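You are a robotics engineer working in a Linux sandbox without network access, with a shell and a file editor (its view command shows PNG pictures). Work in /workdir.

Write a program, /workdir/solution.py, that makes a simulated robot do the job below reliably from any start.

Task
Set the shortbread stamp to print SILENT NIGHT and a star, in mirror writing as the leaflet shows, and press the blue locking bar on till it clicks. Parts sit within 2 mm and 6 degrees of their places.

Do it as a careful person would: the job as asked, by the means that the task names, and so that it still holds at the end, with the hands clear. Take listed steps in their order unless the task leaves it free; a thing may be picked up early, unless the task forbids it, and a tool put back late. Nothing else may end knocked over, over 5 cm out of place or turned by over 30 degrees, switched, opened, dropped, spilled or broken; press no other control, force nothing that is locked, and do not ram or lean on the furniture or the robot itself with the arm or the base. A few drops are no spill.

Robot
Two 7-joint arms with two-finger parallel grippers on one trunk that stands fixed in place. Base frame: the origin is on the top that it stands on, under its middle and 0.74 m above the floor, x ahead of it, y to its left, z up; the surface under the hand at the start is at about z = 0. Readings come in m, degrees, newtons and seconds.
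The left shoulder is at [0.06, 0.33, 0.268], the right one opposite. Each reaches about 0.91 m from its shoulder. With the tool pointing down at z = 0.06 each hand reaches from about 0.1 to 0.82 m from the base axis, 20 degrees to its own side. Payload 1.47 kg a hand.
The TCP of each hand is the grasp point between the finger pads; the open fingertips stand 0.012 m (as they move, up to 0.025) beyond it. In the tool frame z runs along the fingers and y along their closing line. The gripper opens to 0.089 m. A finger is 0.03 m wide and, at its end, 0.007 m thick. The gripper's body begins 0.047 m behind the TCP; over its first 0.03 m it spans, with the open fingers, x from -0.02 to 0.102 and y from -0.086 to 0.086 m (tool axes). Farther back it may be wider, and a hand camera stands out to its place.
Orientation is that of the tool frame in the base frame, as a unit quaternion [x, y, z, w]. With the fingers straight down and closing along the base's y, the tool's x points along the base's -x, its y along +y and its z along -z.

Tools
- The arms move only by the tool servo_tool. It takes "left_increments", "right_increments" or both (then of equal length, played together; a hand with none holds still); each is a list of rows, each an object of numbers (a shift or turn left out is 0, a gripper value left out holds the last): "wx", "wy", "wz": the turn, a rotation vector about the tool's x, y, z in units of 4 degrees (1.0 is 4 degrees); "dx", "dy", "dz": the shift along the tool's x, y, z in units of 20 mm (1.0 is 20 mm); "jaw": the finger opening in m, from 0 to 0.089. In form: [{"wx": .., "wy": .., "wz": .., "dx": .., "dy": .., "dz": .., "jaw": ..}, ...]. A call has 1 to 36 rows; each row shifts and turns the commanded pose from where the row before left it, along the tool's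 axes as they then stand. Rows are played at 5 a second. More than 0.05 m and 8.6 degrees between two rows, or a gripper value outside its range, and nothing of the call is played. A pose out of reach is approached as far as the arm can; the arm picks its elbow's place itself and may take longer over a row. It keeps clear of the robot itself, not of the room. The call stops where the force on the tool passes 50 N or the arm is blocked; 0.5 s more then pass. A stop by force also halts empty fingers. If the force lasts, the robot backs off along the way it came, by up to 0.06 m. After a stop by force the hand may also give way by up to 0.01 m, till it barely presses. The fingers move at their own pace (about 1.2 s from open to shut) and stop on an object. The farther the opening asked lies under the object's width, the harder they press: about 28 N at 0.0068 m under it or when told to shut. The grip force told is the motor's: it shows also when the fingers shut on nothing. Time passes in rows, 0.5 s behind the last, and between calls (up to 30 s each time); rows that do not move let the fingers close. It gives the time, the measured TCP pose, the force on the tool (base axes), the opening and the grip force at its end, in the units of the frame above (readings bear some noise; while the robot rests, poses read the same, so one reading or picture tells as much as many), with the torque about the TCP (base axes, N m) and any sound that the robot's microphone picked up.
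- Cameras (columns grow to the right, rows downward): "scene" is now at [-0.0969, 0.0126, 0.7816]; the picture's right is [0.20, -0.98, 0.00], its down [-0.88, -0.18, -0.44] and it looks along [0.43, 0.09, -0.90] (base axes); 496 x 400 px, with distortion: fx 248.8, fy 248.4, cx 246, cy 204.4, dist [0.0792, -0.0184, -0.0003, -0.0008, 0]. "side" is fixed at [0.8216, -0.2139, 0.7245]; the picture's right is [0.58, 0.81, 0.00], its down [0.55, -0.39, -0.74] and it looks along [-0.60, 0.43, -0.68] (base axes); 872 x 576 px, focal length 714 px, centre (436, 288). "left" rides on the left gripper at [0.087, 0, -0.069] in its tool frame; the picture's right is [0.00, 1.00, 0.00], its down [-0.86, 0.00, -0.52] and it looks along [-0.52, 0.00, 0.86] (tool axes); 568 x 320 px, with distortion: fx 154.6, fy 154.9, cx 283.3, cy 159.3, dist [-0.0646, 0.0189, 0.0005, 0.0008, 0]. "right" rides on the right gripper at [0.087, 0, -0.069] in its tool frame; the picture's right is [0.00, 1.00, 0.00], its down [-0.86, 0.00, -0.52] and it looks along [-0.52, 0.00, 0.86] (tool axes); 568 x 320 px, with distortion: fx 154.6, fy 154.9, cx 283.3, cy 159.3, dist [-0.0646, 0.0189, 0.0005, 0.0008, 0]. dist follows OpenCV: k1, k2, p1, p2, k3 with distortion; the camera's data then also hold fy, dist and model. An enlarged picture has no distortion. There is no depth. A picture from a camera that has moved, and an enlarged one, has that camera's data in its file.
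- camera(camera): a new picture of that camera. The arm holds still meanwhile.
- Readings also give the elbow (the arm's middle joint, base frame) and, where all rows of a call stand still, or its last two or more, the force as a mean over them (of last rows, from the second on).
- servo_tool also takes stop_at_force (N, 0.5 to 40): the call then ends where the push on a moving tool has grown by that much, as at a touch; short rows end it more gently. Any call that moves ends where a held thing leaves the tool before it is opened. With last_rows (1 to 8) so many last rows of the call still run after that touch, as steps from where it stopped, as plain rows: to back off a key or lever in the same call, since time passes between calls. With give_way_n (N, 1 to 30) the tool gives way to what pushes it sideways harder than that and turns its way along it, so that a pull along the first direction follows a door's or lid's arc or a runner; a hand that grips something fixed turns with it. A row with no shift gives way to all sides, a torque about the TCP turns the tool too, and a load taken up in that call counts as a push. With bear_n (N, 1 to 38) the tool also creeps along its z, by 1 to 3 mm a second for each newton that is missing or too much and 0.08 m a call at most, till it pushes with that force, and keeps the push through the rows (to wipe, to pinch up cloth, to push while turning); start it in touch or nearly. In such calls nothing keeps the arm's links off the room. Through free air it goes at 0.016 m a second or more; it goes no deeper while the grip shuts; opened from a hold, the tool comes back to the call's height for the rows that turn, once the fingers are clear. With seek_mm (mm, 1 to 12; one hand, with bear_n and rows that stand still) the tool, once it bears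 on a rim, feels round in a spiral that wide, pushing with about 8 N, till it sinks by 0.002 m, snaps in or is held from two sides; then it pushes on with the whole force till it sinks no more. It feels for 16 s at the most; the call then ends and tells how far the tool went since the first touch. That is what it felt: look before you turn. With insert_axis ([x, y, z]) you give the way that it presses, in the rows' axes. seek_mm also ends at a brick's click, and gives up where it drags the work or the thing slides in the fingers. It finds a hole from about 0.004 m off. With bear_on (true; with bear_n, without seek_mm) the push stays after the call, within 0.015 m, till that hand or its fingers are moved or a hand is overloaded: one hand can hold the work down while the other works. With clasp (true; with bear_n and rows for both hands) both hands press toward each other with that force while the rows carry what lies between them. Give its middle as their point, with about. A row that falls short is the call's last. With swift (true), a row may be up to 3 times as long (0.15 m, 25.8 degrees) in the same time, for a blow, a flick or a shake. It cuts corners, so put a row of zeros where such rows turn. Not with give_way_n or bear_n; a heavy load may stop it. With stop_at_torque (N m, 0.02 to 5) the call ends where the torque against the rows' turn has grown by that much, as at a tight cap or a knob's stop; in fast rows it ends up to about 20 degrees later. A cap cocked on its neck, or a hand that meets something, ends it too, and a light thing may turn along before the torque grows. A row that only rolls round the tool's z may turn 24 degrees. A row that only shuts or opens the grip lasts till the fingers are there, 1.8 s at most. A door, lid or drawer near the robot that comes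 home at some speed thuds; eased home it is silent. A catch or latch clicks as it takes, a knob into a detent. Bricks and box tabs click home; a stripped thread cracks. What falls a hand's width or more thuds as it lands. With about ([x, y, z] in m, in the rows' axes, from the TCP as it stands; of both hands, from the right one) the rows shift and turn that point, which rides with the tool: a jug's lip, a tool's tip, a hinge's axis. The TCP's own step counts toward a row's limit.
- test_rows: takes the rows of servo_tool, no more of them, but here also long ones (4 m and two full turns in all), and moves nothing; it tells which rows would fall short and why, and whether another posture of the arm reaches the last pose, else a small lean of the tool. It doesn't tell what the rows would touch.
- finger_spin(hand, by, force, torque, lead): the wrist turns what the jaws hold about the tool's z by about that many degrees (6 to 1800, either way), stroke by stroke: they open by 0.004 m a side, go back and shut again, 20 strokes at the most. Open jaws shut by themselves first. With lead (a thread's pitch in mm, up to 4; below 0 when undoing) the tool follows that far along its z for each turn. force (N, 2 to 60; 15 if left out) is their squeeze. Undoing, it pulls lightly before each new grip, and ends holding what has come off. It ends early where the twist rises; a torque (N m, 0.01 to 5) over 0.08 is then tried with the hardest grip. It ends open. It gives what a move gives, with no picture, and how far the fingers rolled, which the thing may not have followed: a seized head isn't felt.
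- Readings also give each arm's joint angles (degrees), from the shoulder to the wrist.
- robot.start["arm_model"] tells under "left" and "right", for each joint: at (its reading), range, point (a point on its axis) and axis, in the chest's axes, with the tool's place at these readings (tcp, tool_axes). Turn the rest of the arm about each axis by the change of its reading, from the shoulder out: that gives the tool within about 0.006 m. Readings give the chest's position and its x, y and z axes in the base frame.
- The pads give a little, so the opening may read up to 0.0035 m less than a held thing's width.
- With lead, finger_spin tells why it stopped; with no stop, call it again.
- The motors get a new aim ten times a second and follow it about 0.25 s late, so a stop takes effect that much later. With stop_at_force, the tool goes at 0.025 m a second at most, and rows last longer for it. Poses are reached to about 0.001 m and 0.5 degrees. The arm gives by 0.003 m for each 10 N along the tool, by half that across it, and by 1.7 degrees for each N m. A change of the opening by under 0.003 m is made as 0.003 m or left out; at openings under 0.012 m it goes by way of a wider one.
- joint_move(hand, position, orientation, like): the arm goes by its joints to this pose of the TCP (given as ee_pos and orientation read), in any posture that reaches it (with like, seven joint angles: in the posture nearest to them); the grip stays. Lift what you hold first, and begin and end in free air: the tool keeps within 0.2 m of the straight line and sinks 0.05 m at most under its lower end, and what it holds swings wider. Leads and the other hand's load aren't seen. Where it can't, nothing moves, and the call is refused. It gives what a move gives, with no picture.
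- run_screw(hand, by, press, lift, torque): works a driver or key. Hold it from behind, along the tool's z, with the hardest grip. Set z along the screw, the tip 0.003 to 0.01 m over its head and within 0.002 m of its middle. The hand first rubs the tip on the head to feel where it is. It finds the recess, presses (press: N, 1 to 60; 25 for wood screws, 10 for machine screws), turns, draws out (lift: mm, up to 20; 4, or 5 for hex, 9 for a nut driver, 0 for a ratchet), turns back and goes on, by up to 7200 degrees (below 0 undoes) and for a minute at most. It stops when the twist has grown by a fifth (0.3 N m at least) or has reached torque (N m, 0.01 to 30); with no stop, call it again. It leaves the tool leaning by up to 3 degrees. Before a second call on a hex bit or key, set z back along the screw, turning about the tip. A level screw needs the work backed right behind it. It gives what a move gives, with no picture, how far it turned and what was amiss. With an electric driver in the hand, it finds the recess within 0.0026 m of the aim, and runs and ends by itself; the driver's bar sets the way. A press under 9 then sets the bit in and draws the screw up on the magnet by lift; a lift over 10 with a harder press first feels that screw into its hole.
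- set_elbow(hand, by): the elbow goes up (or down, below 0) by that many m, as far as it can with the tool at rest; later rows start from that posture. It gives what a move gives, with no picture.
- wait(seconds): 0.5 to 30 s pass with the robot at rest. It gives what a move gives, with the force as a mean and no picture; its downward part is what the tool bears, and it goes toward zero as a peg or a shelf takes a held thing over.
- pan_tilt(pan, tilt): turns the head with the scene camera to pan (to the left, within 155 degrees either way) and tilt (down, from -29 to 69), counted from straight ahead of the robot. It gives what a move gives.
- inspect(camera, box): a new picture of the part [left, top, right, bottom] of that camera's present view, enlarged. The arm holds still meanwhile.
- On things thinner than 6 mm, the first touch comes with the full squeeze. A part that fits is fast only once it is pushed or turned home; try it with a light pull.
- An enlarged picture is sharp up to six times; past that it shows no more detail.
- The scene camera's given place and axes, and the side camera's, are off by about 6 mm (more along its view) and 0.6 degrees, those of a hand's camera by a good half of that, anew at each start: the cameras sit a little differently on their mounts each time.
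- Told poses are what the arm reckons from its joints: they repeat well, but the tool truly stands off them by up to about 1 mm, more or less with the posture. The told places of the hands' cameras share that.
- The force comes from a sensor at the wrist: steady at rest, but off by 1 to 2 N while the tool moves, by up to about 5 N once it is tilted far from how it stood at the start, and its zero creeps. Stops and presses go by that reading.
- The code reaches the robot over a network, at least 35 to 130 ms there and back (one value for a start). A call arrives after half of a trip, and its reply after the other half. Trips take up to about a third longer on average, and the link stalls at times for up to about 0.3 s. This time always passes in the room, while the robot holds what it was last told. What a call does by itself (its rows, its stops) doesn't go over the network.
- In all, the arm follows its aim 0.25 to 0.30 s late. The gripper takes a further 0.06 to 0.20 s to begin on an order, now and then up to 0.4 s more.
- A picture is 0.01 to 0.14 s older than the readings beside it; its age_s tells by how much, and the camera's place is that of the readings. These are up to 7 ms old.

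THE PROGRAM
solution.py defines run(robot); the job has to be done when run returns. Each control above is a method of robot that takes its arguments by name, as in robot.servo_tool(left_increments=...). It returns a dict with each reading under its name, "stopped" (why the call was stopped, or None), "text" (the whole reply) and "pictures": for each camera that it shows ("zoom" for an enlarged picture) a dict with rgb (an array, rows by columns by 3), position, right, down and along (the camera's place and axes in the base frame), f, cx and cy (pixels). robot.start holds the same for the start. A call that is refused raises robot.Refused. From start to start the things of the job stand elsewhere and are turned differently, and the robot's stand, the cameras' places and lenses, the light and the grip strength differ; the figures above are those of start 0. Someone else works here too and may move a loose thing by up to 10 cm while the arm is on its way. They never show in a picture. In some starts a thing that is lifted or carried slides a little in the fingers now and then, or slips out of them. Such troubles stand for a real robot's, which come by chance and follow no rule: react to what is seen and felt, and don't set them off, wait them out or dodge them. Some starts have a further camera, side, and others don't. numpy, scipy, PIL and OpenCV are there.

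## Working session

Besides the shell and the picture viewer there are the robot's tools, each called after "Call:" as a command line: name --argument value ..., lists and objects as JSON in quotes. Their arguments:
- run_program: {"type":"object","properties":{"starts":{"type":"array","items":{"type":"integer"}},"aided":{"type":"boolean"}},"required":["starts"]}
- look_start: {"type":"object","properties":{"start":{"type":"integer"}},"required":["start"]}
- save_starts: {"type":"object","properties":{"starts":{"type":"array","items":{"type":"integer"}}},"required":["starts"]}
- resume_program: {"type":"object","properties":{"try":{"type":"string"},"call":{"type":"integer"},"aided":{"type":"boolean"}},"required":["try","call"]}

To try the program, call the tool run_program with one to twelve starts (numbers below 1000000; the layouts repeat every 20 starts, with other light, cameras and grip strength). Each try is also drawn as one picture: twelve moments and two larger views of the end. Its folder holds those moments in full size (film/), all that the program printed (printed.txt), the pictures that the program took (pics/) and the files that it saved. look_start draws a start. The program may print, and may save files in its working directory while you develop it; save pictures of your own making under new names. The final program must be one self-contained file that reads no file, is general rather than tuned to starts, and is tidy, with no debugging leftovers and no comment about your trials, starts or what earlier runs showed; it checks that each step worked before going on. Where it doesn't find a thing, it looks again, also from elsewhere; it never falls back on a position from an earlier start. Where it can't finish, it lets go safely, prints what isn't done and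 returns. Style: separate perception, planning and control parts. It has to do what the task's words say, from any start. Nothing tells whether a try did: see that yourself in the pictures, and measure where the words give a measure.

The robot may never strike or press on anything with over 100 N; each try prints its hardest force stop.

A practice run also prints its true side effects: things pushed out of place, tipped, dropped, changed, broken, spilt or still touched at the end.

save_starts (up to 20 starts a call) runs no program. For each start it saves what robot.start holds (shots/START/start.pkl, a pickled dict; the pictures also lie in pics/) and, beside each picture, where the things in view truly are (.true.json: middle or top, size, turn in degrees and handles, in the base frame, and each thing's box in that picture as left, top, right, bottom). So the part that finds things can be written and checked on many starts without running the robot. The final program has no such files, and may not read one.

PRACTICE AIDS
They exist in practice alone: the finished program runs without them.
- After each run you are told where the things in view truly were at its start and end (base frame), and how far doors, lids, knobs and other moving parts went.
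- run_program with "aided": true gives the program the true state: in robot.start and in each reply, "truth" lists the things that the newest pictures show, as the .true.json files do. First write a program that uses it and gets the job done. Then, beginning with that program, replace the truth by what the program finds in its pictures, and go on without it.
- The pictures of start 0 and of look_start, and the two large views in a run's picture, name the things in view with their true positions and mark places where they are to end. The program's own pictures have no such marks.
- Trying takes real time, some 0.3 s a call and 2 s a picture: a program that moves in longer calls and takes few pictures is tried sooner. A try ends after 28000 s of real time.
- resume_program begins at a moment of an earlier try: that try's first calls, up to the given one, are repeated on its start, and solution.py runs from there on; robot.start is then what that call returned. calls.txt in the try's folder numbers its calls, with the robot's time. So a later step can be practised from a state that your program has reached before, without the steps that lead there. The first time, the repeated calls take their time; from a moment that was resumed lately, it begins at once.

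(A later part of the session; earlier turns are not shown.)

```bash
cd /workdir; cat src/g_* src/h_*
```

```text
# =============================================================================
# Control: the arms
# =============================================================================

class Trouble(Exception):
    """A step did not work out."""


class Link:
    """Calls the robot and keeps its latest readings."""

    def __init__(self, robot):
        self.robot, self.readings = robot, dict(robot.start)

    def call(self, control, **arguments):
        try:
            reply = getattr(self.robot, control)(**arguments)
        except self.robot.Refused as refusal:
            raise Trouble(f"{control} was refused: {refusal}") from refusal
        self.readings.update(reply)
        return reply

    def heard_click(self):
        return bool(re.search(r"heard:.*(snap|click)", self.readings["text"]))


def increments(start, poses):
    rows = []
    for before, after in zip([start] + poses, poses):
        step = inverse(before) @ after
        values = np.concatenate([step[:3, 3] / 0.02, rotvec(step) / 4.0])
        rows.append(dict(zip(("dx", "dy", "dz", "wx", "wy", "wz"), map(float, values))))
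    return rows


@dataclass
class Load:
    """A part between the fingers: its shape, its pose in the tool's axes, and how it was taken."""
    shape: Shape
    held: np.ndarray
    grip: Grip
    origin: np.ndarray


class Arm:
    """One arm with its gripper and its hand camera."""

    def __init__(self, link, name):
        self.link, self.name = link, name
        start = link.robot.start
        chest = from_axes(*np.array(start["chest axes"], float), start["chest position"])
        self.chain = Chain(start["arm_model"][name], chest)
        self.side = np.sign(self.chain.shoulder[1])
        self.lens = start["pictures"][name]
        self.mount_error, self.white, self.calibrated = np.eye(4), 1.0, False
        self.aim, self.load = self.pose, None

    def reading(self, key):
        return np.array(self.link.readings[f"{self.name}_{key}"], float)

    @property
    def pose(self):
        turn = Rotation.from_quat(self.reading("orientation")).as_rotvec(degrees=True)
        return frame(self.reading("ee_pos"), turn)

    @property
    def gap(self):
        return float(self.reading("finger_gap"))

    @property
    def joints(self):
        return self.reading("joint angles")

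    @property
    def yaw(self):
        return hand_angles(self.aim)[0]

    @property
    def holding(self):
        return self.load is not None and self.gap > 5 * MM

    @property
    def load_boxes(self):
        return self.load.shape.solid.at(self.load.held) if self.load else NO_BOXES

    @property
    def parked(self):
        return distance(self.pose, parking_pose(self.side)) < 0.01

    def balls(self, as_parked=False):
        """Balls that cover this arm and its hand, as they stand or as they would when parked."""
        pose, joints = self.pose, self.joints[None]
        if as_parked:
            pose = parking_pose(self.side)
            joints = self.chain.postures([pose])[0]
        hand = apply(pose, [(0, 0, -0.11), (0, 0.04, -0.05), (0, -0.04, -0.05), (0, 0, -0.01), (0.09, 0, -0.08)])
        return np.vstack([self.chain.column, self.chain.balls(joints)[0],
                          np.column_stack([hand, np.full(len(hand), 0.06)])])

    def reaches(self, end):
        """Asks the robot whether the arm can go straight to this pose."""
        rows = increments(self.aim, sweep(self.aim, end, shift=0.015))
        return "fall short" not in self.link.call("test_rows", **{f"{self.name}_increments": rows})["text"]

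    def swing_to(self, pose, posture):
        """Goes to a pose by the joints; False if the robot will not."""
        try:
            reply = self.link.call("joint_move", hand=self.name, position=pose[:3, 3].tolist(), like=posture.tolist(),
                                   orientation=Rotation.from_matrix(pose[:3, :3]).as_quat().tolist())
        except Trouble:
            return False
        self.aim = pose
        self.check_arrival(pose, reply["stopped"])
        return True

    def check_arrival(self, pose, stopped):
        if stopped or distance(self.pose, pose) > 0.01:
            self.aim = self.pose
            raise Trouble(f"the {self.name} arm did not get through: {stopped or 'it fell short'}")

    def play(self, poses, jaw=None, **options):
        """Moves through the poses, one row each; returns why it stopped early, or None."""
        for first in range(0, len(poses), 36):
            part = poses[first:first + 36]
            rows = increments(self.aim, part)
            if jaw is not None:
                rows = [dict(row, jaw=float(jaw)) for row in rows]
            stopped = self.link.call("servo_tool", **{f"{self.name}_increments": rows}, **options)["stopped"]
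            if stopped or "bear_n" in options:
                self.aim = self.pose
            else:
                miss = inverse(part[-1]) @ self.pose
                self.aim = part[-1] @ frame(miss[:3, 3] / 2, rotvec(miss) / 2)
            if stopped:
                return stopped
        return None

    def follow(self, poses):
        """Moves through free air and comes to rest at the last pose."""
        self.check_arrival(poses[-1], self.play(poses + poses[-1:]))

    def move(self, end, shift=ROW_SHIFT):
        self.follow(sweep(self.aim, end, shift))

    def feel_toward(self, end, shift, force):
        """Moves slowly till the end or a touch; returns how far short it stopped."""
        self.play(sweep(self.aim, end, shift=shift) + [end], stop_at_force=force)
        return distance(self.pose, end)

    def set_jaw(self, gap):
        self.play([self.aim], gap)

    def sight_lines(self, points):
        """Points of the room in the camera's picture plane at unit depth."""
        seen = apply(inverse(self.pose @ CAMERA_IN_TOOL @ self.mount_error), points)
        return seen[..., :2] / np.maximum(seen[..., 2:], 0.02)

    def half_field(self, zoom):
        return np.array(self.lens["rgb"].shape[1::-1]) / (2 * zoom * self.lens["f"])

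    def enlarge(self, middle, zoom, blockers):
        """An enlarged picture from the hand camera around a point of its picture plane."""
        lens, box = self.lens, []
        k1, k2 = lens.get("dist", (0, 0))[:2]
        middle = np.clip(middle, -self.half_field(1) + self.half_field(zoom), self.half_field(1) - self.half_field(zoom))
        for corner in (middle - self.half_field(zoom), middle + self.half_field(zoom)):
            r2 = min(corner @ corner, 3.0)
            pixel = np.array([lens["cx"], lens["cy"]]) + lens["f"] * corner * (1 + k1 * r2 + k2 * r2 ** 2)
            box += [int(round(v)) for v in np.clip(pixel, 0, lens["rgb"].shape[1::-1])]
        picture = self.link.call("inspect", camera=self.name, box=box)["pictures"]["zoom"]
        view = View(picture, self.mount_error, self.white)
        view.blockers = finger_boxes(self.gap - MM).at(self.pose) + blockers
        return view

    def snap(self, target, zoom, blockers=NO_BOXES):
        return self.enlarge(self.sight_lines(target), zoom, blockers + self.load_boxes.at(self.pose))

    def snap_load(self, zoom):
        return self.enlarge(self.sight_lines(apply(self.pose @ self.load.held, TILE_MIDDLE)), zoom, NO_BOXES)

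    def cover(self, points, zoom):
        """Overlapping enlarged pictures that together show these points of the room."""
        lines, half = np.clip(self.sight_lines(points), -self.half_field(1), self.half_field(1)), self.half_field(zoom)
        low, high = lines.min(axis=0), lines.max(axis=0)
        counts = np.ceil((high - low) / (1.8 * half)).astype(int)
        middles = [a + (b - a) * (np.arange(n) + 0.5) / n for a, b, n in zip(low, high, counts)]
        return [self.enlarge(np.array(middle), zoom, ROBOT_FEET) for middle in itertools.product(*middles)]


class Cell:
    """The two arms and what is known of the scene. One arm works while the other is parked."""

    def __init__(self, robot):
        self.link = Link(robot)
        self.arms = [Arm(self.link, name) for name in ("right", "left")]
        self.scene = Scene()
        self.avoided = []

    def other(self, arm):
        return self.arms[arm is self.arms[0]]

    def arms_for(self, point):
        """Both arms, the one that is better placed for this point first."""
        return sorted(self.arms, key=lambda arm: self.effort(arm, point))

    @staticmethod
    def effort(arm, point):
        return abs(point[1] - 0.25 * arm.side) + 0.25 * arm.parked

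    def room(self, arm, things):
        return Room(arm.chain, things, self.other(arm).balls(as_parked=True), self.avoided)

    def _go(self, arm, goals, jaw):
        room = Room(arm.chain, BELOW_TRAVEL + self.scene.standing(), self.other(arm).balls())
        for goal in goals:
            if room.admits([goal], jaw or arm.gap, arm.load_boxes) and self._swing(arm, room, goal):
                if jaw and abs(arm.gap - jaw) > 2 * MM:
                    arm.set_jaw(jaw)
                return True
        return False

    @staticmethod
    def _swing(arm, room, goal):
        for stops in ways(arm.aim, goal, arm.side):
            postures = room.postures_along(arm.joints, stops, arm.gap, arm.load_boxes)
            if postures is not None and all(map(arm.swing_to, stops, postures)):
                return True
        return False

    def park(self, arm):
        return arm.parked or self._go(arm, [parking_pose(arm.side)], SETTING_GRIPS[0].opening)

    def park_both(self):
        first, second = self.arms
        return all([self.park(first) or self.park(second) and self.park(first), self.park(second)])

    def travel(self, arm, goals, jaw=None):
        """Takes the arm to the first of these tool poses that it can get to; says whether it could."""
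        self.park(self.other(arm))
        return self._go(arm, goals, jaw)


# =============================================================================
# Control: looking round
# =============================================================================

FARTHEST_ACROSS = -0.04


class Scout:
    """Moves the hand cameras about and keeps the scene up to date."""

    def __init__(self, cell):
        self.cell, self.scene = cell, cell.scene
        self.side_steps = itertools.cycle((0.1, 0.14, 0.05))

    def survey(self):
        """Finds everything on the table anew, each time from other places."""
        scene, aside, stations = self.scene, next(self.side_steps), []
        if not any(arm.parked for arm in self.cell.arms):
            self.cell.park_both()
        arms = sorted(self.cell.arms, key=lambda arm: arm.parked)
        if scene.plate is None or not self.review():
            self.search_plate(arms)
            if scene.filled and not self.review():
                raise Trouble("the plate could not be made out")
        for arm in arms:
            if not arm.calibrated:
                self.calibrate(arm)
            stations.append(self.overview(arm, aside))
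        board = find_board(stations)
        if board is None:
            raise Trouble("the board was not found")
        scene.board, scene.leaflet = board, find_leaflet(stations, board)
        scene.bar = find_bar(stations, scene)
        scene.tiles, doubtful, scene.clutter = find_tiles(stations, scene)
        for spot in sorted(doubtful, key=lambda spot: self.cell.effort(arms[1], spot)):
            self.examine(spot)

    def search_plate(self, arms):
        for out, arm in itertools.product((FARTHEST_ACROSS, 0.2), arms):
            if self.cell.travel(arm, overview_points(out * arm.side, arm.side), SETTING_GRIPS[0].opening):
                fit = find_plate(arm.cover(work_area(out * arm.side, arm.side), 2.8), self.scene.filled, ROUGHLY_LEVEL)
                if fit:
                    self.scene.plate = levelled(fit.pose, PLATE_TOP)
                    return
        raise Trouble("the stamp plate was not found")

    def calibrate(self, arm):
        """Learns how the hand camera sits and which colour cast it has, from four views of the plate."""
        middle, sightings = self.scene.plate[:3, 3], []
        for yaw, pitch in ((-90, 0), (180, 20), (90, -5), (0, 15)):
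            goals = [viewpoint(middle, 0.24, yaw * arm.side + turn, pitch, 15) for turn in (0, 20, -20, 40, -40)]
            if self.cell.travel(arm, goals):
                view = arm.snap(middle, 2.2)
                fit = find_plate([view], self.scene.filled, FREE)
                if fit:
                    sightings.append((view.told, inverse(view.pose) @ fit.pose))
                    white = white_of(view, fit.pose)
        if len(sightings) >= 3:
            error, plate, spread = fit_mount(sightings, self.scene.plate)
            if spread < 0.8 * MM:
                arm.mount_error, arm.white, arm.calibrated, self.scene.plate = error, white, True, plate
                return
        self.scene.plate = None
        raise Trouble(f"the {arm.name} camera could not be set by the plate")

    def overview(self, arm, aside):
        """Pictures of this arm's half of the board, from one place."""
        middle = self.scene.board.poses[0] if len(self.scene.board.poses) else self.scene.plate
        y = arm.side * max(arm.side * middle[1, 3] + aside, FARTHEST_ACROSS)
        if not self.cell.travel(arm, overview_points(y, arm.side), SETTING_GRIPS[0].opening):
            raise Trouble(f"the {arm.name} arm found no place to look from")
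        return arm.cover(work_area(y, arm.side), 4.3)

    def visit(self, point, goals):
        """The arm that has gone to one of these viewpoints of a point, or None."""
        return next((arm for arm in self.cell.arms_for(point) if self.cell.travel(arm, goals(arm))), None)

    def examine(self, spot):
        """Takes close looks at a spot and adds the tile that is there to the scene."""
        scene, views, tile = self.scene, [], None
        while tile is None and len(views) < 3:
            arm = self.visit(spot, lambda arm: close_viewpoints(spot, arm.yaw, views))
            if arm:
                views.append(arm.snap(spot, 5, scene.board))
            if arm and len(views) == 1:
                tile = upright_tile(views, foot_under(spot, views[0], scene.level_under(spot)), 0.75)
            elif views:
                tile = study_tile(views, spot, scene)
            if not arm:
                break
        known = [other.middle for other in scene.tiles]
        if tile and not is_near(tile.middle, known, 0.015):
            scene.tiles.append(tile)
        elif not is_near(spot, known, 0.022):
            scene.clutter += Boxes.spanning(block(24, 24, -12, 12) + spot)

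    def review(self):
        """Keeps as filled only the slots whose tiles are seen to sit right; False if the plate is gone."""
        scene, seated = self.scene, set()
        for side in (-90, 90):
            middle, yaw = scene.plate[:3, 3], heading_of(scene.plate) + side
            arm = self.visit(middle, lambda arm: (viewpoint(middle, 0.23, yaw + turn, -5, 22)
                                                  for turn in (0, 20, -20, 40, -40)))
            if arm:
                views = arm.cover(Boxes.spanning(block(180, 110, 0, 17)).at(scene.plate).corners(), 3.6)
                fit = track_plate(views, scene.plate, scene.filled) or find_plate(views, scene.filled)
                if fit is None:
                    return False
                scene.plate = levelled(fit.pose, PLATE_TOP)
                seated |= {slot for slot in scene.filled - seated if is_seated(views, fit.pose, slot)}
                if seated == scene.filled:
                    break
        scene.filled = seated
        return True
```

```bash
cd /workdir; cat src/i_* src/j_*
```

```text
# =============================================================================
# Control: taking, setting down and pressing
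# =============================================================================

SEATED_WITHIN = 1.7 * MM
SEARCH_RADII = np.array([0.7, 1.2, 1.8, 2.4]) * MM
PRESS_FORCES = (12, 17, 22, 27, 32)


class Handler:
    """Works the tiles and the bar with the fingers."""

    def __init__(self, cell):
        self.cell, self.scene = cell, cell.scene

    def hover_over(self, arm, pose, opening):
        if not self.cell.travel(arm, [hover(pose, opening, arm.load_boxes)], None if arm.load else opening):
            self.cell.avoided.append(pose)
            raise Trouble(f"the {arm.name} arm found no way to its work")

    def take_tile(self, arm, tile, grip):
        """Looks at a tile once more and picks it up; False if the grip must be planned again."""
        self.hover_over(arm, tile.pose @ grip.tool, grip.opening)
        found = track_tile(arm.snap(tile.middle, 5, self.scene.board), tile)
        if found is None:
            raise Trouble("a tile is not where it was")
        planned, tile.pose = tile.pose, found
        if not self.still_fits(arm, planned, tile.pose, grip, self.scene.solids(but=tile)):
            return False
        self.grasp(arm, TILE_SHAPES[tile.letter], tile.pose, grip)
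        self.scene.tiles.remove(tile)
        return True

    def take_bar(self, arm, grip):
        """Looks at the bar once more and picks it up; False if the grip must be planned again."""
        planned = self.scene.bar
        self.hover_over(arm, planned @ grip.tool, grip.opening)
        fit = track_bar([arm.snap(planned[:3, 3], 1.6)], planned, (1, 1, 1.5 * MM, 2, 2, 90))
        if fit is None:
            raise Trouble("the bar is not where it was")
        self.scene.bar = fit.pose
        if not self.still_fits(arm, planned, fit.pose, grip, self.scene.solids(but=fit.pose)):
            return False
        self.grasp(arm, BAR, fit.pose, grip)
        self.scene.bar = None
        return True

    def still_fits(self, arm, planned, found, grip, things):
        """Whether the grip that was planned also suits the part as it is found."""
        pose = found @ grip.tool
        if distance(planned, found) > 4 * MM or angle_between(planned, found) > 8:
            return False
        if self.cell.room(arm, things).lets_in(pose, grip.opening) and arm.reaches(pose):
            return True
        self.cell.avoided.append(pose)
        return False

    def grasp(self, arm, shape, part, grip):
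        pose = part @ grip.tool
        arm.move(backed(pose, 0.018))
        if arm.feel_toward(pose, 5 * MM, 5) < 2.5 * MM:
            arm.set_jaw(0)
            if abs(arm.gap - grip.width) < 3 * MM:
                held = inverse(grip.tool)
                held[[0, 2], 3] = (inverse(arm.pose) @ part)[[0, 2], 3]
                arm.load = Load(shape, held, grip, pose)
                arm.move(raised(pose, arm.gap, arm.load_boxes))
                return
            arm.set_jaw(grip.opening)
        self.cell.avoided.append(pose)
        raise Trouble("the fingers did not get hold of the part")

    def release(self, arm):
        opening, arm.load = arm.load.grip.opening, None
        arm.set_jaw(opening)
        self.withdraw(arm)

    @staticmethod
    def withdraw(arm):
        """Draws the hand out along the fingers and up to travel height."""
        if distance(raised(arm.aim, arm.gap, arm.load_boxes), arm.aim) > 2 * MM:
            out = backed(arm.aim, 0.018)
            arm.follow(sweep(arm.aim, out, 0.009) + sweep(out, hover(arm.aim, arm.gap, arm.load_boxes), 0.02))

    def put_down(self, arm, pose):
        """Lowers the load to this tool pose, or till it touches, and lets it go."""
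        self.hover_over(arm, pose, arm.load.grip.opening)
        arm.move(backed(pose, 0.018))
        arm.feel_toward(shifted(pose, -MM * Z), 2.5 * MM, 3)
        self.release(arm)

    def sight_plate(self, view):
        """The plate's pose as this close view shows it."""
        fit = track_plate([view], self.scene.plate, self.scene.filled)
        if fit is None:
            raise Trouble("the plate is not where it was")
        self.scene.plate = levelled(fit.pose, PLATE_TOP)
        return fit.pose

    def insert(self, arm, seat, depth, zoom):
        """Brings the load over its seat in the plate, measures both there, and feels it in."""
        scene, load = self.scene, arm.load
        self.hover_over(arm, scene.plate @ seat @ inverse(load.held), load.grip.opening)
        for _ in range(3):
            if not arm.holding:
                raise Trouble("the part has slipped out of the fingers")
            held = track_held(arm.snap_load(zoom), load.shape, arm.pose, load.held)
            load.held = load.held if held is None else held
            goal = self.sight_plate(arm.snap(apply(scene.plate, 0.6 * seat[:3, 3]), 2.2)) @ seat @ inverse(load.held)
            if self.feel_in(arm, goal, depth):
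                return
            self.withdraw(arm)
        raise Trouble("the part would not go into its place")

    @staticmethod
    def feel_in(arm, goal, depth):
        """Lowers the load gently; if it lands on a rim, circles under a light push till it drops in."""
        def is_down():
            return arm.pose[2, 3] - goal[2, 3] < SEATED_WITHIN

        for height in (8 * MM, 2.5 * MM):
            arm.move(shifted(goal, (depth + height) * Z), shift=8 * MM)
        arm.feel_toward(shifted(goal, -1.5 * MM * Z), MM, 2)
        for radius in SEARCH_RADII:
            if is_down() or not arm.holding:
                break
            centre = shifted(goal, (arm.pose[2, 3] - goal[2, 3]) * Z)
            angles = np.linspace(0, 2 * np.pi, 11) + radius / MM * 3
            ring = [shifted(centre, radius * np.array([np.cos(a), np.sin(a), 0])) for a in angles]
            arm.play([centre, *ring, centre, centre], bear_n=2.5)
        return arm.holding and is_down()

    def set_tile(self, arm, slot, seat):
        self.insert(arm, seat, POCKET_DEPTH, 6)
        self.scene.filled.add(slot)
        self.release(arm)
        view = arm.snap(apply(self.scene.plate, 0.7 * slot.mouth), 2.5)
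        if not is_seated([view], self.sight_plate(view), slot):
            raise Trouble(f"tile {slot.letter} is not seen to sit in its pocket")

    def press_bar(self, arm, seat):
        """Sets the bar on its pegs and presses, harder and harder, till it clicks."""
        self.insert(arm, seat, PEG_HEIGHT, 1.5)
        for force in PRESS_FORCES:
            arm.play([arm.aim] * 12, bear_n=force)
            if self.cell.link.heard_click():
                self.scene.locked = True
                self.release(arm)
                return
        raise Trouble("the bar did not click")

    def recover(self):
        """Brings the hands clear, and puts a part that is still held back where it was taken."""
        for arm in self.cell.arms:
            if not arm.holding:
                arm.load = None
            self.withdraw(arm)
            if arm.load:
                self.put_down(arm, arm.load.origin)

    def let_go(self):
        """Sets a part that is still held down on whatever is under it, and parks the arms."""
        for arm in self.cell.arms:
            if arm.holding:
                arm.feel_toward(shifted(arm.aim, -arm.load_boxes.at(arm.aim).lowest() * Z), 5 * MM, 3)
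                self.release(arm)
            arm.load = None
            self.withdraw(arm)
        self.cell.park_both()


# =============================================================================
# The job
# =============================================================================

MOST_FRUITLESS_ROUNDS, MOST_STEPS_A_ROUND = 7, 50


class Job:
    """Sets the top row, then the bottom row, then locks the bar; after any trouble it looks round anew."""

    def __init__(self, robot):
        self.cell = Cell(robot)
        self.scene, self.scout, self.handler = self.cell.scene, Scout(self.cell), Handler(self.cell)

    def run(self):
        most_filled = fruitless = 0
        while not self.scene.locked and fruitless < MOST_FRUITLESS_ROUNDS:
            try:
                self.handler.recover()
                self.scout.survey()
                self.work()
            except Trouble as trouble:
                print(f"Trouble: {trouble}.")
                fruitless = 0 if len(self.scene.filled) > most_filled else fruitless + 1
                most_filled = max(most_filled, len(self.scene.filled))
        try:
            self.handler.let_go()
        except Trouble as trouble:
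            print(f"The arms are not parked: {trouble}.")
        self.report()

    def report(self):
        if self.scene.locked:
            print("The stamp is set and its bar has clicked home.")
        else:
            letters = " ".join(slot.letter for slot in self.scene.open_slots()) or "none"
            print(f"Not done: the bar is not locked. Tiles that are not set: {letters}.")

    def work(self):
        for _ in range(MOST_STEPS_A_ROUND):
            slots = self.scene.open_slots()
            row = [slot for slot in slots if slot.row == slots[0].row]
            if not ((self.set_a_tile(row) or self.turn_a_tile(row)) if slots else self.lock_the_bar()):
                self.cell.avoided.clear()
                raise Trouble(f"no way was found to set {' '.join(s.letter for s in row) or 'the bar'}")
            if self.scene.locked:
                return
        raise Trouble("the work is not getting on")

    def by_effort(self, tiles):
        """Every pairing of an arm and a tile, the handiest first."""
        return sorted(itertools.product(self.cell.arms, tiles), key=lambda pair: self.cell.effort(pair[0], pair[1].middle))

    def set_a_tile(self, row):
        """Takes one standing tile straight to its slot in this row, if any can go that way."""
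        scene = self.scene
        for arm, tile in self.by_effort([tile for tile in scene.tiles if tile.upright]):
            room = self.cell.room(arm, scene.solids(but=tile))
            for slot in row:
                if slot.letter == tile.letter and scene.is_clear(slot, but=tile):
                    seats = seats_of(slot.seat, slot.letter in HALF_TURN_ALIKE)
                    move = direct_move(room, arm.aim, tile.pose, SETTING_GRIPS, scene.plate, seats)
                    if move:
                        if self.handler.take_tile(arm, tile, move[0]):
                            self.handler.set_tile(arm, slot, move[1])
                        return True
        return False

    def turn_a_tile(self, row):
        """Stands up, turns or shifts one tile so that this row can go on."""
        for tiles in tiles_to_turn(self.scene, row):
            for arm, tile in self.by_effort(tiles):
                room = self.cell.room(arm, self.scene.solids(but=tile))
                move = turning_move(room, tile, free_spots(self.scene, tile))
                if move:
                    grip, down = move
                    if self.handler.take_tile(arm, tile, grip):
                        self.handler.put_down(arm, down)
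                        self.scout.examine(apply(down @ inverse(grip.tool), TILE_MIDDLE))
                    return True
        return False

    def lock_the_bar(self):
        scene = self.scene
        if not self.scout.review() or scene.open_slots():
            raise Trouble("the tiles are not all seen to sit right")
        if scene.bar is None:
            raise Trouble("the bar was not found")
        for arm in self.cell.arms_for(scene.bar[:3, 3]):
            room = self.cell.room(arm, scene.solids(but=scene.bar))
            move = direct_move(room, arm.aim, scene.bar, BAR_GRIPS, scene.plate, seats_of(BAR_SEAT, True))
            if move:
                if self.handler.take_bar(arm, move[0]):
                    self.handler.press_bar(arm, move[1])
                return True
        return False


def run(robot):
    Job(robot).run()
```

```bash
cd /workdir; cat src/d_* src/e_* | head -c 29000
```

```text
# =============================================================================
# Perception: pictures and model fitting
# =============================================================================

PIXEL_CENTRE = 0.5


class View:
    """An undistorted picture with its camera's pose."""

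    def __init__(self, picture, mount_error=np.eye(4), white=1.0):
        self.rgb = (picture["rgb"] / white).astype(np.float32)
        self.f = float(picture["f"])
        self.centre = np.array([picture["cx"], picture["cy"]], float) - PIXEL_CENTRE
        axes = Rotation.from_matrix(np.column_stack([picture[k] for k in ("right", "down", "along")]))
        self.told = frame(picture["position"], axes.as_rotvec(degrees=True))
        self.pose = self.told @ mount_error
        self.smooth = cv2.GaussianBlur(self.rgb, (0, 0), 0.8)
        self.blockers = NO_BOXES

    @property
    def eye(self):
        return self.pose[:3, 3]

    def shifted(self, by):
        view = copy.copy(self)
        view.pose = shifted(self.pose, by)
        return view

    def project(self, points):
        seen = (points - self.eye) @ self.pose[:3, :3]
        return self.centre + self.f * seen[..., :2] / np.maximum(seen[..., 2:], 1e-6)

    def depth_in(self, pixels):
        """How far pixels lie inside the picture's border."""
        return np.minimum(pixels, np.array(self.rgb.shape[1::-1]) - 1 - pixels).min(axis=-1)

    def sample(self, pixels):
        return cv2.remap(self.smooth, pixels.astype(np.float32), None, cv2.INTER_LINEAR,
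                         borderMode=cv2.BORDER_REPLICATE)

    def scale_at(self, point):
        """Pixels per metre at this point of the room."""
        return self.f / ((point - self.eye) @ self.pose[:3, 2])


def slide_to_level(eye, points, level):
    """Where the lines from the eye through the points meet a level plane."""
    rays = points - eye
    return eye + rays * (level - eye[2]) / np.minimum(rays[..., 2:], -1e-3)


class Patch:
    """A rectangle in the x-y plane of a pose, redrawn from pictures taken at one place."""

    def __init__(self, views, pose, half_sizes, step):
        self.pose, self.step, self.eye = pose, step, views[0].eye
        self.middle = np.round(np.array(half_sizes) / step).astype(int)
        x, y = np.meshgrid(*(np.arange(-n, n + 1) * step for n in self.middle))
        self.points = apply(pose, np.dstack([x, y, 0 * x]))
        self.rgb = np.zeros(self.points.shape, np.float32)
        deepest = np.full(x.shape, -np.inf)
        for view in views:
            pixels = view.project(self.points)
            depth = view.depth_in(pixels)
            self.rgb[depth > deepest] = view.sample(pixels)[depth > deepest]
            deepest = np.maximum(deepest, depth)
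        self.seen = deepest >= 0

    def point_at(self, pixel):
        return apply(self.pose, [*(np.asarray(pixel) - self.middle) * self.step, 0])

    def covered_by(self, boxes):
        """The mask of the pixels that these boxes cover."""
        mask, local = np.zeros(self.seen.shape, np.uint8), inverse(self.pose)
        for corners in apply(local, boxes.corners()).reshape(-1, 8, 3):
            pixels = slide_to_level(apply(local, self.eye), corners, 0)[:, :2] / self.step + self.middle
            cv2.fillConvexPoly(mask, cv2.convexHull(np.round(pixels).astype(np.int32)), 1)
        return mask > 0

    def tints(self):
        """Green over red and blue over red, as logarithms."""
        red, green, blue = np.log(cv2.GaussianBlur(self.rgb, (0, 0), 0.8) + 6).transpose(2, 0, 1)
        return green - red, blue - red


def visible_edges(view, shape, pose):
    """The edge samples that a view shows: outline, room points, pixels and picture normals."""
    outline, eye = shape.outline, apply(inverse(pose), view.eye)
    sight = unit(eye - outline.points)
    on_top, on_side = (sight * outline.top).sum(1), (sight * outline.side).sum(1)
    tangent, bisector = np.cross(outline.top, outline.side), outline.top + outline.side
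    across = unit(np.cross(tangent, sight))
    across *= np.sign((across * np.where(outline.dark[:, None], outline.side, bisector)).sum(1))[:, None]
    crest = np.where(((on_top > 0) & (on_side > 0))[:, None], unit(bisector), across)
    shift = np.where(outline.dark[:, None], -outline.top * (on_side > 0)[:, None], crest - bisector)
    local = outline.points + outline.relief[:, None] * shift
    points = apply(pose, local)
    pixels = view.project(points)
    keep = np.where(outline.dark, on_top > 0.2, np.maximum(on_top, on_side) > 0) & (view.depth_in(pixels) >= 2)
    keep &= ~shape.solid.grown(-0.15 * MM).hide(eye, outline.points) & ~view.blockers.hide(view.eye, points)
    points, pixels = points[keep], pixels[keep]
    ahead = unit(view.project(points + MM * tangent[keep] @ pose[:3, :3].T) - pixels)
    normals = np.column_stack([-ahead[:, 1], ahead[:, 0]])
    outward = view.project(points + MM * across[keep] @ pose[:3, :3].T) - pixels
    return outline[keep], points, pixels, normals * np.sign((normals * outward).sum(1))[:, None]


def nearest_steps(view, pixels, normals, dark, reach):
    """For each sample, the offset in pixels of the nearest clear step in colour, and its clearness."""
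    along = np.arange(-np.ceil(reach) - 2, np.ceil(reach) + 2.5, 0.5)
    line = pixels[:, None] + along[:, None] * normals[:, None]
    beside = 1.5 * normals[:, None, ::-1] * (1, -1)
    profile = (view.sample(line - beside) + view.sample(line) + view.sample(line + beside)) / 3
    slope = (profile[:, 2:] - profile[:, :-2]) / (profile.mean(axis=(1, 2))[:, None, None] + 25)
    strength = np.where(dark[:, None], slope.mean(axis=2), np.sqrt((slope ** 2).mean(axis=2)))
    before, here, after = strength[:, :-2], strength[:, 1:-1], strength[:, 2:]
    along = along[2:-2]
    merit = np.where((here >= before) & (here > after) & (here > 0), here, 0) * np.exp(-2 * (along / reach) ** 2)
    best = (np.arange(len(pixels)), merit.argmax(axis=1))
    bend = np.minimum(before[best] - 2 * here[best] + after[best], -1e-9)
    offset = along[best[1]] + 0.25 * np.clip((before[best] - after[best]) / bend, -1, 1)
    peak = np.where(merit[best] > 0, here[best], 0)
    return offset, peak ** 2 / (peak ** 2 + 0.02 ** 2)


@dataclass
class Fit:
    """A fitted pose, the share of its visible edges that the pictures confirm, and their number."""
    pose: np.ndarray
    support: float
    samples: int

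    @property
    def merit(self):
        return (self.support - 0.35) * self.samples


FREE = (1, 1, 1, 90, 90, 90)
RESTING = (1, 1, 1e-6, 1e-3, 1e-3, 90)
AS_SEEN = (1, 1, MM, 0.3, 0.3, 90)
ROUGHLY_LEVEL = (1, 1, 4 * MM, 0.6, 0.6, 90)
SLIPPED = (MM, MM, 1e-6, 1e-3, 1e-3, 1e-3)
NEARLY_KNOWN = (0.3 * MM, 0.3 * MM, 0.5 * MM, 0.5, 0.5, 0.5)


def best_fit(fits):
    return max(fits, key=lambda fit: fit.merit, default=None)


def fit_outline(views, shape, pose, reach, give=RESTING, axes=np.eye(3)):
    """Moves a part's pose till its outline lies on the edges in the pictures.

    reach is how far off (m) the edges may be at first; give is how far the pose may be
    expected to be off, in m along and in degrees about the given axes.
    """
    stiffness = np.append(1 / np.concatenate([give[:3], np.radians(give[3:])]) ** 2, 1 / 0.5 ** 2)
    total, support, samples = np.zeros(7), 0.0, 0
    for narrowing in (1, 1, 0.7, 0.5, 0.35, 0.25, 0.15, 0.1, 0.1):
        rows, misses, weights, confirmed = [], [], [], []
        for view in views:
            seen, points, pixels, normals = visible_edges(view, shape, pose)
            if not len(points):
                continue
            scale = view.scale_at(pose[:3, 3])
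            width = max(2.0, reach * narrowing * scale)
            offset, clear = nearest_steps(view, pixels, normals, seen.dark, width)
            offset = offset - total[6] * seen.dark
            ray = (points - view.eye) @ view.pose[:3, :3]
            pull = np.column_stack([normals, -(normals * ray[:, :2]).sum(1) / ray[:, 2]])
            pull = (pull * view.f / ray[:, 2:]) @ view.pose[:3, :3].T
            rows.append(np.column_stack([pull @ axes, np.cross(points - pose[:3, 3], pull) @ axes, seen.dark]))
            misses.append(offset)
            weights.append(clear / (1 + (offset / (0.35 * width)) ** 2) ** 2 / (0.6 * width) ** 2)
            confirmed.append(clear * np.exp(-0.5 * (offset / max(1.0, 0.3 * MM * scale)) ** 2))
        if not rows:
            break
        rows, misses, weights, confirmed = map(np.concatenate, (rows, misses, weights, confirmed))
        step = np.linalg.solve(rows.T @ (weights[:, None] * rows) + np.diag(stiffness),
                               rows.T @ (weights * misses) - stiffness * total)
        total += step
        pose = frame(pose[:3, 3] + axes @ step[:3], np.degrees(axes @ step[3:6])) @ shifted(pose, -pose[:3, 3])
        support, samples = float(confirmed.mean()), len(confirmed)
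    return Fit(pose, support, samples)


def fit_mount(sightings, plate):
    """The camera's error on its mount and the plate's pose, from sightings of the plate.

    Each sighting is the told camera pose and the plate's pose in the camera's axes.
    """
    probes = np.array([slot.mouth for slot in SLOTS])

    def unpack(p):
        return frame(p[:3] * MM, p[3:6]), frame([*p[6:8] * MM, 0]) @ plate @ turned(Z, p[8])

    def misses(p):
        error, pose = unpack(p)
        return np.concatenate([apply(told @ error @ seen, probes) - apply(pose, probes)
                               for told, seen in sightings]).ravel() / MM

    solution = least_squares(lambda p: np.append(misses(p), 0.02 * p[:6]), np.zeros(9),
                             loss="soft_l1", f_scale=0.5).x
    return *unpack(solution), np.sqrt(np.mean(misses(solution) ** 2)) * MM


# =============================================================================
# Perception: finding the board, the leaflet, the plate and the bar
# =============================================================================

LEAFLET_LEAN, LEAFLET_LENGTH = 24.0, 0.30


def work_area(y, side):
    """The corners of the part of the table that one arm looks over from a place at this y."""
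    return np.array([(x, y + side * aside, 0) for x in (0.08, 0.52) for aside in (-0.19, 0.34)])


def table_map(views, level):
    return Patch(views, frame((0.32, 0, level)), (0.27, 0.66), MM)


def opened(mask, size):
    """The mask without its parts that are thinner than size."""
    disc = cv2.getStructuringElement(cv2.MORPH_ELLIPSE, (size, size))
    return cv2.morphologyEx(mask.astype(np.uint8), cv2.MORPH_OPEN, disc) > 0


def closed(mask, size):
    return ~opened(~mask, size)


def blobs(mask, least_area):
    """The connected parts of a mask, the largest first."""
    _, labels, stats, _ = cv2.connectedComponentsWithStats(mask.astype(np.uint8))
    areas = stats[:, cv2.CC_STAT_AREA]
    return [labels == k for k in np.argsort(-areas) if k and areas[k] >= least_area]


def rectangle_around(points):
    """The level pose (x along its length), the length and the width of the least rectangle."""
    middle, sizes, angle = cv2.minAreaRect((points[:, :2] / MM).astype(np.float32))
    pose = frame([*np.array(middle) * MM, points[0, 2]]) @ turned(Z, angle + 90 * (sizes[1] > sizes[0]))
    return pose, max(sizes) * MM, min(sizes) * MM


def is_green(green, blue):
    return (green > 0.14) & (green > blue)


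def is_blue(green, blue):
    return blue - green > 0.22


def table_tint(patch, board):
    """The tints of the table top beside the board."""
    around = patch.seen & patch.covered_by(board.grown(np.array([0.05, 0.05, 0])))
    around &= ~patch.covered_by(board.grown(4 * MM))
    return [np.median(tint[around]) for tint in patch.tints()] if around.any() else [-0.2, -0.55]


def find_board(stations):
    """The green board's box, from the pictures of one or more places."""
    patches = [table_map(views, BOARD_TOP) for views in stations]
    parts = [patch.points[blob] for patch in patches
             for blob in blobs(opened(patch.seen & is_green(*patch.tints()), 9), 4000)]
    if not parts:
        return None
    pose, length, width = rectangle_around(np.concatenate(parts))
    return Boxes.spanning(block(length / MM - 1, width / MM - 1, -BOARD_TOP / MM, 0)).at(pose)


def find_leaflet(stations, board):
    """The leaflet that leans behind the board; if it isn't made out, a wall along the board."""
    far_edge, foot = board.corners()[:, 0].max(), []
    for views in stations:
        patch = table_map(views, 0)
        wood = table_tint(patch, board)[1]
        paper = patch.seen & (patch.tints()[1] > 0.55 * wood) & ~patch.covered_by(board.grown(3 * MM))
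        paper &= patch.points[..., 0] > far_edge - 0.03
        paper &= np.abs(patch.points[..., 1] - board.poses[0, 1, 3]) < 0.38
        for blob in blobs(opened(closed(paper, 21), 35), 2500)[:1]:
            rows = np.flatnonzero(blob.any(axis=1))
            foot.append(patch.points[rows, blob[rows].argmax(axis=1), :2])
    foot = np.concatenate(foot) if foot else np.zeros((0, 2))
    slope, offset, low, high = 0.0, far_edge, -0.7, 0.7
    if len(foot) > 100:
        straight = np.abs(foot[:, 0] - np.percentile(foot[:, 0], 30)) < 0.015
        for tolerance in (8 * MM, 3 * MM, 2 * MM):
            line = np.polyfit(foot[straight, 1], foot[straight, 0], 1)
            straight = np.abs(np.polyval(line, foot[:, 1]) - foot[:, 0]) < tolerance
            if straight.sum() < 100:
                break
        else:
            (slope, offset), low, high = line, foot[straight, 1].min() - 0.02, foot[straight, 1].max() + 0.02
    pose = frame((offset, 0, 0)) @ turned(Z, -np.degrees(np.arctan(slope))) @ turned(Y, LEAFLET_LEAN)
    return Boxes.spanning(((0, low, 0), (0.1, high, LEAFLET_LENGTH))).at(pose)


def track_plate(views, pose, filled, give=AS_SEEN):
    """The plate near a known pose, or None. Seated letters guide the fit where no pocket shows."""
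    shape = plate_shape(filled)
    letters = [LETTER_OUTLINES[slot.letter][::4].moved(slot.seat[:3, 3]) for slot in filled]
    fit = fit_outline(views, Shape(joined([shape.outline, *letters]), shape.solid), pose, 3 * MM, give)
    fit = fit_outline(views, shape, fit.pose, 1.5 * MM, np.minimum(give, NEARLY_KNOWN))
    return fit if fit.support > 0.7 and fit.samples > 60 else None


def find_plate(views, filled, give=AS_SEEN):
    """The plate, found by its red stripe, of which a part may be hidden or in glare; or None."""
    patch, shape, fits = table_map(views, PLATE_TOP), plate_shape(filled), []
    green = patch.tints()[0]
    redder = cv2.morphologyEx(green, cv2.MORPH_BLACKHAT, np.ones((15, 15)))
    for blob in blobs(closed(patch.seen & (redder > 0.22) & (green < -0.25), 5), 150):
        stripe, length, width = rectangle_around(patch.points[blob])
        if 0.05 < length < 0.19 and width < 0.016:
            steps = int(np.ceil(max(STRIPE[1, 0] - length / 2, MM) / (7 * MM)))
            for turn, step in itertools.product((0, 180), range(-steps, steps + 1)):
                pose = stripe @ turned(Z, turn) @ frame(7 * MM * step * X - STRIPE_MIDDLE)
                fits.append(fit_outline(views, shape, pose, 4 * MM, give))
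    return track_plate(views, max(fits, key=lambda fit: fit.support).pose, filled, give) if fits else None


def white_of(view, plate):
    """The colour that a camera gives to the plate's white."""
    colour = np.median(Patch([view], plate, (0.05, 0.015), MM).rgb, axis=(0, 1))
    return colour / colour.mean()


def find_bar(stations, scene):
    """The bar's rough pose, from its blue, or None."""
    fits = []
    for views in stations:
        patch = table_map(views, BOARD_TOP + 0.012)
        mask = patch.seen & is_blue(*patch.tints()) & ~patch.covered_by(scene.leaflet)
        for blob in blobs(opened(closed(mask, 9), 15), 3000)[:3]:
            pose, length, width = rectangle_around(patch.points[blob])
            if 0.14 < length < 0.2 and width < 0.075:
                for z in (0.012, 0.018, 0.026, 0.034, 0.042):
                    top = slide_to_level(patch.eye, pose[:3, 3], z + BLADE[1, 2])
                    guess = levelled(shifted(pose, top - pose[:3, 3]), z)
                    fits.append(fit_outline(sum(stations, []), BAR, guess, 4 * MM, (1, 1, 4 * MM, 4, 4, 90)))
    return best_fit(fits).pose if fits else None


def track_bar(views, pose, give):
    """The bar near a known pose, or None."""
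    fit = best_fit(fit_outline(views, BAR, pose, reach * MM, give) for reach in (2, 5))
    fit = fit_outline(views, BAR, fit.pose, 1.5 * MM, give)
    return fit if fit.support > 0.5 else None


# =============================================================================
# Perception: finding and reading tiles
# =============================================================================

TILE_TINT = (-0.04, -0.2)
READING_STEP, READING_RADIUS = 0.75 * MM, 12


def tile_coloured(patch, scene):
    """The mask of what has a tile's colour on the board, on the plate or on the table nearby."""
    green, blue = patch.tints()
    wood = table_tint(patch, scene.board)
    toward_tile = np.subtract(TILE_TINT, wood)
    likeness = ((green - wood[0]) * toward_tile[0] + (blue - wood[1]) * toward_tile[1]) / (toward_tile @ toward_tile)
    on_board = patch.covered_by(scene.board.grown(np.array([-3 * MM, -3 * MM, 0])))
    mask = (on_board | (likeness > 0.45)) & ~is_green(green, blue) & ~is_blue(green, blue)
    on_plate = patch.covered_by(Boxes.spanning(PLATE_BODY).at(scene.plate).grown(1.5 * MM))
    mask[on_plate] = ((blue < 0.5 * TILE_TINT[1]) & (green > -0.3))[on_plate]
    return mask & patch.seen & patch.covered_by(scene.board.grown(np.array([0.13, 0.13, 0]))), on_board & ~on_plate


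def tile_spots(views, scene):
    """Places in this half of the table where a tile may lie, and boxes round lesser things on the board."""
    def in_this_half(blob):
        inward = np.sign(views[0].pose[1, 1])
        return inward * (patch.points[blob][:, 1].mean() - scene.board.poses[0, 1, 3]) < 0.015

    patch = table_map(views, BOARD_TOP + 0.012)
    mask, on_board = tile_coloured(patch, scene)
    seated = [TILE_SOLID.at(scene.plate @ slot.seat) for slot in scene.filled]
    mask &= ~patch.covered_by(scene.leaflet + joined([views[0].blockers, *seated]).grown(2 * MM))
    spots, boxes = [], [NO_BOXES]
    for blob in filter(in_this_half, blobs(opened(closed(mask, 5), 11), 130)):
        points = patch.points[blob]
        pose, length, width = rectangle_around(points)
        if length < 0.09 and (width > 0.016 or length < 0.035):
            order = np.argsort(apply(inverse(pose), points)[:, 0])
            spots += [points[part].mean(axis=0) for part in np.array_split(order, 1 + len(points) // 950)]
            mask &= cv2.dilate(blob.astype(np.uint8), np.ones((9, 9))) == 0
    for blob in filter(in_this_half, blobs(opened(mask & on_board, 5), 40)):
        pose, length, width = rectangle_around(slide_to_level(patch.eye, patch.points[blob], BOARD_TOP + 0.006))
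        boxes.append(Boxes.spanning(block(length / MM, width / MM, -6, 2)).at(pose))
    return spots, joined(boxes)


def normalised(rows):
    return unit(rows - rows.mean(axis=-1, keepdims=True))


@functools.cache
def letter_patterns():
    """The disc that is read, and for every letter and turn how bright it looks there."""
    x, y = np.meshgrid(*[np.arange(-READING_RADIUS, READING_RADIUS + 1)] * 2)
    disc = np.hypot(x, y) <= READING_RADIUS + 0.3
    points = np.column_stack([x[disc], y[disc], 0 * x[disc]]) * READING_STEP
    names, patterns = [], []
    for letter in LETTERS:
        blurred = cv2.GaussianBlur(255 - letter_mask(letter), (0, 0), 14)
        for turn in np.arange(0, 360, 7.5):
            columns, rows, _ = np.round(apply(turned(Z, -turn), points) / MM * 20 + 200).astype(int).T
            names.append((letter, turn))
            patterns.append(blurred[rows, columns])
    return disc, names, normalised(np.array(patterns, np.float32))


@dataclass
class Reading:
    """A letter, the tile pose that it stands for and how well it matches, up to 1."""
    letter: str
    pose: np.ndarray
    match: float


def read_letters(views, pose, slack, count):
    """The letters that best match the face of a tile at about this pose, each at another place."""
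    disc, names, patterns = letter_patterns()
    patch = Patch(views, pose @ frame(LETTER_LEVEL * Z), [slack + READING_RADIUS * READING_STEP] * 2, READING_STEP)
    windows = np.lib.stride_tricks.sliding_window_view(np.log(patch.rgb.mean(axis=2) + 10), disc.shape)
    matches, readings = normalised(windows[:, :, disc]) @ patterns.T, []
    for _ in range(count):
        row, column, best = np.unravel_index(matches.argmax(), matches.shape)
        letter, turn = names[best]
        foot = patch.point_at((column + READING_RADIUS, row + READING_RADIUS)) - LETTER_LEVEL * pose[:3, 2]
        readings.append(Reading(letter, shifted(pose, foot - pose[:3, 3]) @ turned(Z, turn), float(matches.max())))
        matches[max(row - 3, 0):row + 4, max(column - 3, 0):column + 4] = -1
    return readings


def fit_firmly(views, shape, starts, reach, give):
    """The best fit from these starts; a poor one is tried again from a little beside."""
    def settled(start):
        return fit_outline(views, shape, fit_outline(views, shape, start, reach, give).pose, MM, give)

    fit = best_fit(map(settled, starts))
    if 0.25 < fit.support < 0.72:
        fit = best_fit([fit] + [settled(shifted(fit.pose, 1.4 * MM * way)) for way in (X, -X, Y, -Y)])
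    return fit


def turns_open(letter, pose):
    """The poses that a tile may have, for all that its letter tells."""
    return [pose @ turned(Z, turn) for turn in {None: (0, 90), "*": (0, 45, 90, 135)}.get(letter, (0,))]


def upright_tile(views, foot, least_support):
    """The tile that stands upright with its foot near this point, or None."""
    readings = [reading for reading in read_letters(views, frame(foot), 8 * MM, 3) if reading.match > 0.62]
    for reading in readings:
        fit = fit_firmly(views, TILE_SHAPES[reading.letter], turns_open(reading.letter, reading.pose), 2 * MM, RESTING)
        if fit.support > least_support:
            return Tile(fit.pose, reading.letter)
    return None


def foot_under(spot, view, level):
    """Where a tile that was seen at a spot would stand on this level."""
    return np.append(slide_to_level(view.eye, spot, level + 0.011)[:2], level)


def find_tiles(stations, scene):
    """The tiles that plainly stand on the board, the spots that need a closer look, and clutter."""
    spots, clutter = zip(*(tile_spots(views, scene) for views in stations))
    inner = scene.board.grown(np.array([-0.012, -0.012, 0.05]))
    others = joined([scene.stamp()] + ([] if scene.bar is None else [BAR.solid.at(scene.bar)]))
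    tiles, doubtful = [], []
    for views, found in zip(stations, spots):
        for spot in found:
            if inner.distance_to(spot[None])[0] < 0 and others.distance_to(spot[None])[0] > 0.014:
                tile = upright_tile(views, foot_under(spot, views[0], BOARD_TOP), 0.6)
                if tile and not is_near(tile.middle, [other.middle for other in tiles], 0.015):
                    tiles.append(tile)
    for spot in sum(spots, []):
        if not is_near(spot, [tile.middle for tile in tiles], 0.018) and not is_near(spot, doubtful, 0.015):
            doubtful.append(spot)
    return tiles, doubtful, joined(clutter)


EDGE_DIRECTIONS, SKETCH_RADIUS, SKETCH_SLACK = 8, 20, 11


@functools.cache
def tile_sketches():
    """Turns of a tile that is seen along z, and the edge pixels that it shows in each."""
    shape, side = stepped(FLANGE, BODY, 2.2 * MM, 0), 2 * SKETCH_RADIUS + 1
    outline, turns, cells = shape.outline, [], []
    for tilt in range(0, 181, 9):
        for spin in np.linspace(0, 90, max(1, round(10 * np.sin(np.radians(tilt)))), endpoint=False):
            tipped = turned(X, tilt) @ turned(Z, spin)
            sight = tipped[2, :3]
            shown = np.maximum(outline.top @ sight, outline.side @ sight) > 0.02
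            shown &= np.abs(np.cross(outline.top, outline.side) @ sight) < 0.95
            seen = outline[shown & ~shape.solid.grown(-0.15 * MM).hide(sight, outline.points)]
            for roll in range(0, 360, 9):
                turn = turned(Z, roll) @ tipped
                x, y, _ = np.round(apply(turn, seen.points - TILE_MIDDLE) / MM).astype(int).T + SKETCH_RADIUS
                along = apply(turn, np.cross(seen.top, seen.side))
                direction = np.round(np.arctan2(-along[:, 0], along[:, 1]) / np.pi * EDGE_DIRECTIONS)
                turns.append(turn)
                cells.append(np.unique((direction.astype(int) % EDGE_DIRECTIONS * side + y) * side + x))
    starts = np.cumsum([0] + [len(c) for c in cells])
    return turns, sparse.csr_matrix((np.ones(starts[-1], np.float32), np.concatenate(cells), starts),
                                    shape=(len(turns), EDGE_DIRECTIONS * side ** 2))


def edge_maps(patch):
    """For each direction, how clearly an edge runs near each second pixel of a patch."""
    down, right = np.gradient(np.log(cv2.GaussianBlur(patch.rgb, (0, 0), 0.7) + 25), axis=(0, 1))
    xx, yy, xy = (right ** 2).mean(axis=2), (down ** 2).mean(axis=2), (right * down).mean(axis=2)
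    strength, angle = np.hypot(xx - yy, 2 * xy), np.arctan2(2 * xy, xx - yy) / 2
    clear, (rows, columns) = strength / (strength + 0.02 ** 2), np.indices(angle.shape, np.float32)
    for way in (-1, 1):
        clear *= strength >= cv2.remap(strength, columns + way * np.cos(angle), rows + way * np.sin(angle), cv2.INTER_LINEAR)
    maps = [clear * np.cos(angle - np.pi * k / EDGE_DIRECTIONS) ** 12 for k in range(EDGE_DIRECTIONS)]
    return np.array([3.2 * cv2.GaussianBlur(m, (0, 0), 1.5)[::2, ::2] for m in maps], np.float32)


def likely_poses(view, spot, scene, count):
    """The poses, unlike one another, in which a tile near the spot best fits a close view."""
    turns, sketches = tile_sketches()
    facing = frame(spot) @ swing(Z, unit(view.eye - spot))
    patch = Patch([view], facing, [(SKETCH_RADIUS + SKETCH_SLACK) * MM] * 2, 0.5 * MM)
    windows = np.lib.stride_tricks.sliding_window_view(edge_maps(patch) - 0.33, [2 * SKETCH_SLACK + 1] * 2, (1, 2))
    scores = sketches @ windows.reshape(sketches.shape[1], -1)
    poses = []
    for best in np.argsort(-scores.max(axis=1))[:40 * count]:
        row, column = np.array(divmod(scores[best].argmax(), 2 * SKETCH_SLACK + 1)) - SKETCH_SLACK
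        pose = facing @ frame((column * MM, row * MM, 0)) @ turns[best] @ frame(-TILE_MIDDLE)
        if not any(looks_alike(pose, other) for other in poses):
            poses.append(pose)
        if len(poses) == count:
            break
    return [rested(pose, scene, view.eye) for pose in poses]


def looks_alike(a, b):
    """Whether two poses of a blank tile are about the same, but for quarter turns."""
    turn = inverse(a) @ b
    return distance(a, b) < 6 * MM and tilt_of(turn) < 15 and abs(wrap(4 * heading_of(turn))) < 4 * 15


def rested(pose, scene, eye):
    """A tile's pose, slid along the line of sight till it rests on the table, the board or the plate."""
    middle, lowest = apply(pose, TILE_MIDDLE), TILE_SOLID.at(pose).lowest()
    bearers = (scene.board + Boxes.spanning(PLATE_BODY).at(scene.plate)).grown(np.array([-2.5, -2.5, -1.5]) * MM)
    for level in (0, BOARD_TOP, np.clip(lowest, PLATE_TOP - POCKET_DEPTH, PLATE_TOP)):
        resting = shifted(pose, slide_to_level(eye, middle, level + middle[2] - lowest) - middle)
        if TILE_SOLID.at(resting).gap_to(bearers) > 0:
            break
    return resting


def laid_flat(pose):
    """The pose of a tile that lies on the side which is lowest in this pose, if it is near one."""
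    down = -pose[2, :3]
    side = np.sign(down) * (X if abs(down[0]) > abs(down[1]) else Y)
    down_when_flat = pose[:3, :3] @ unit(side + np.tan(np.radians(LYING_TILT - 90)) * Z)
    middle = frame(apply(pose, TILE_MIDDLE))
    return [middle @ swing(down_when_flat, -Z) @ inverse(middle) @ pose] * bool(down_when_flat[2] < -0.85)


def study_tile(views, spot, scene):
    """The tile, in whatever pose, that close views from several sides show at a spot; or None."""
    loose, eye = (1, 1, 0.2 * MM, 90, 90, 90), np.mean([view.eye for view in views], axis=0)

    def refined(letter, pose):
        """The fit with every view shifted by the little that its arm may have stood off."""
        pose, shape = rested(pose, scene, eye), TILE_SHAPES[letter]
        places = [fit_firmly([view], shape, [pose], 2 * MM, SLIPPED).pose[:3, 3] for view in views]
        place = np.mean(places, axis=0)
        agreed = [view.shifted(place - own) for view, own in zip(views, places)]
        return fit_firmly(agreed, shape, turns_open(letter, shifted(pose, place - pose[:3, 3])), 2 * MM, loose)

    guesses = [pose for view in views for pose in likely_poses(view, spot, scene, 6)]
    r
```

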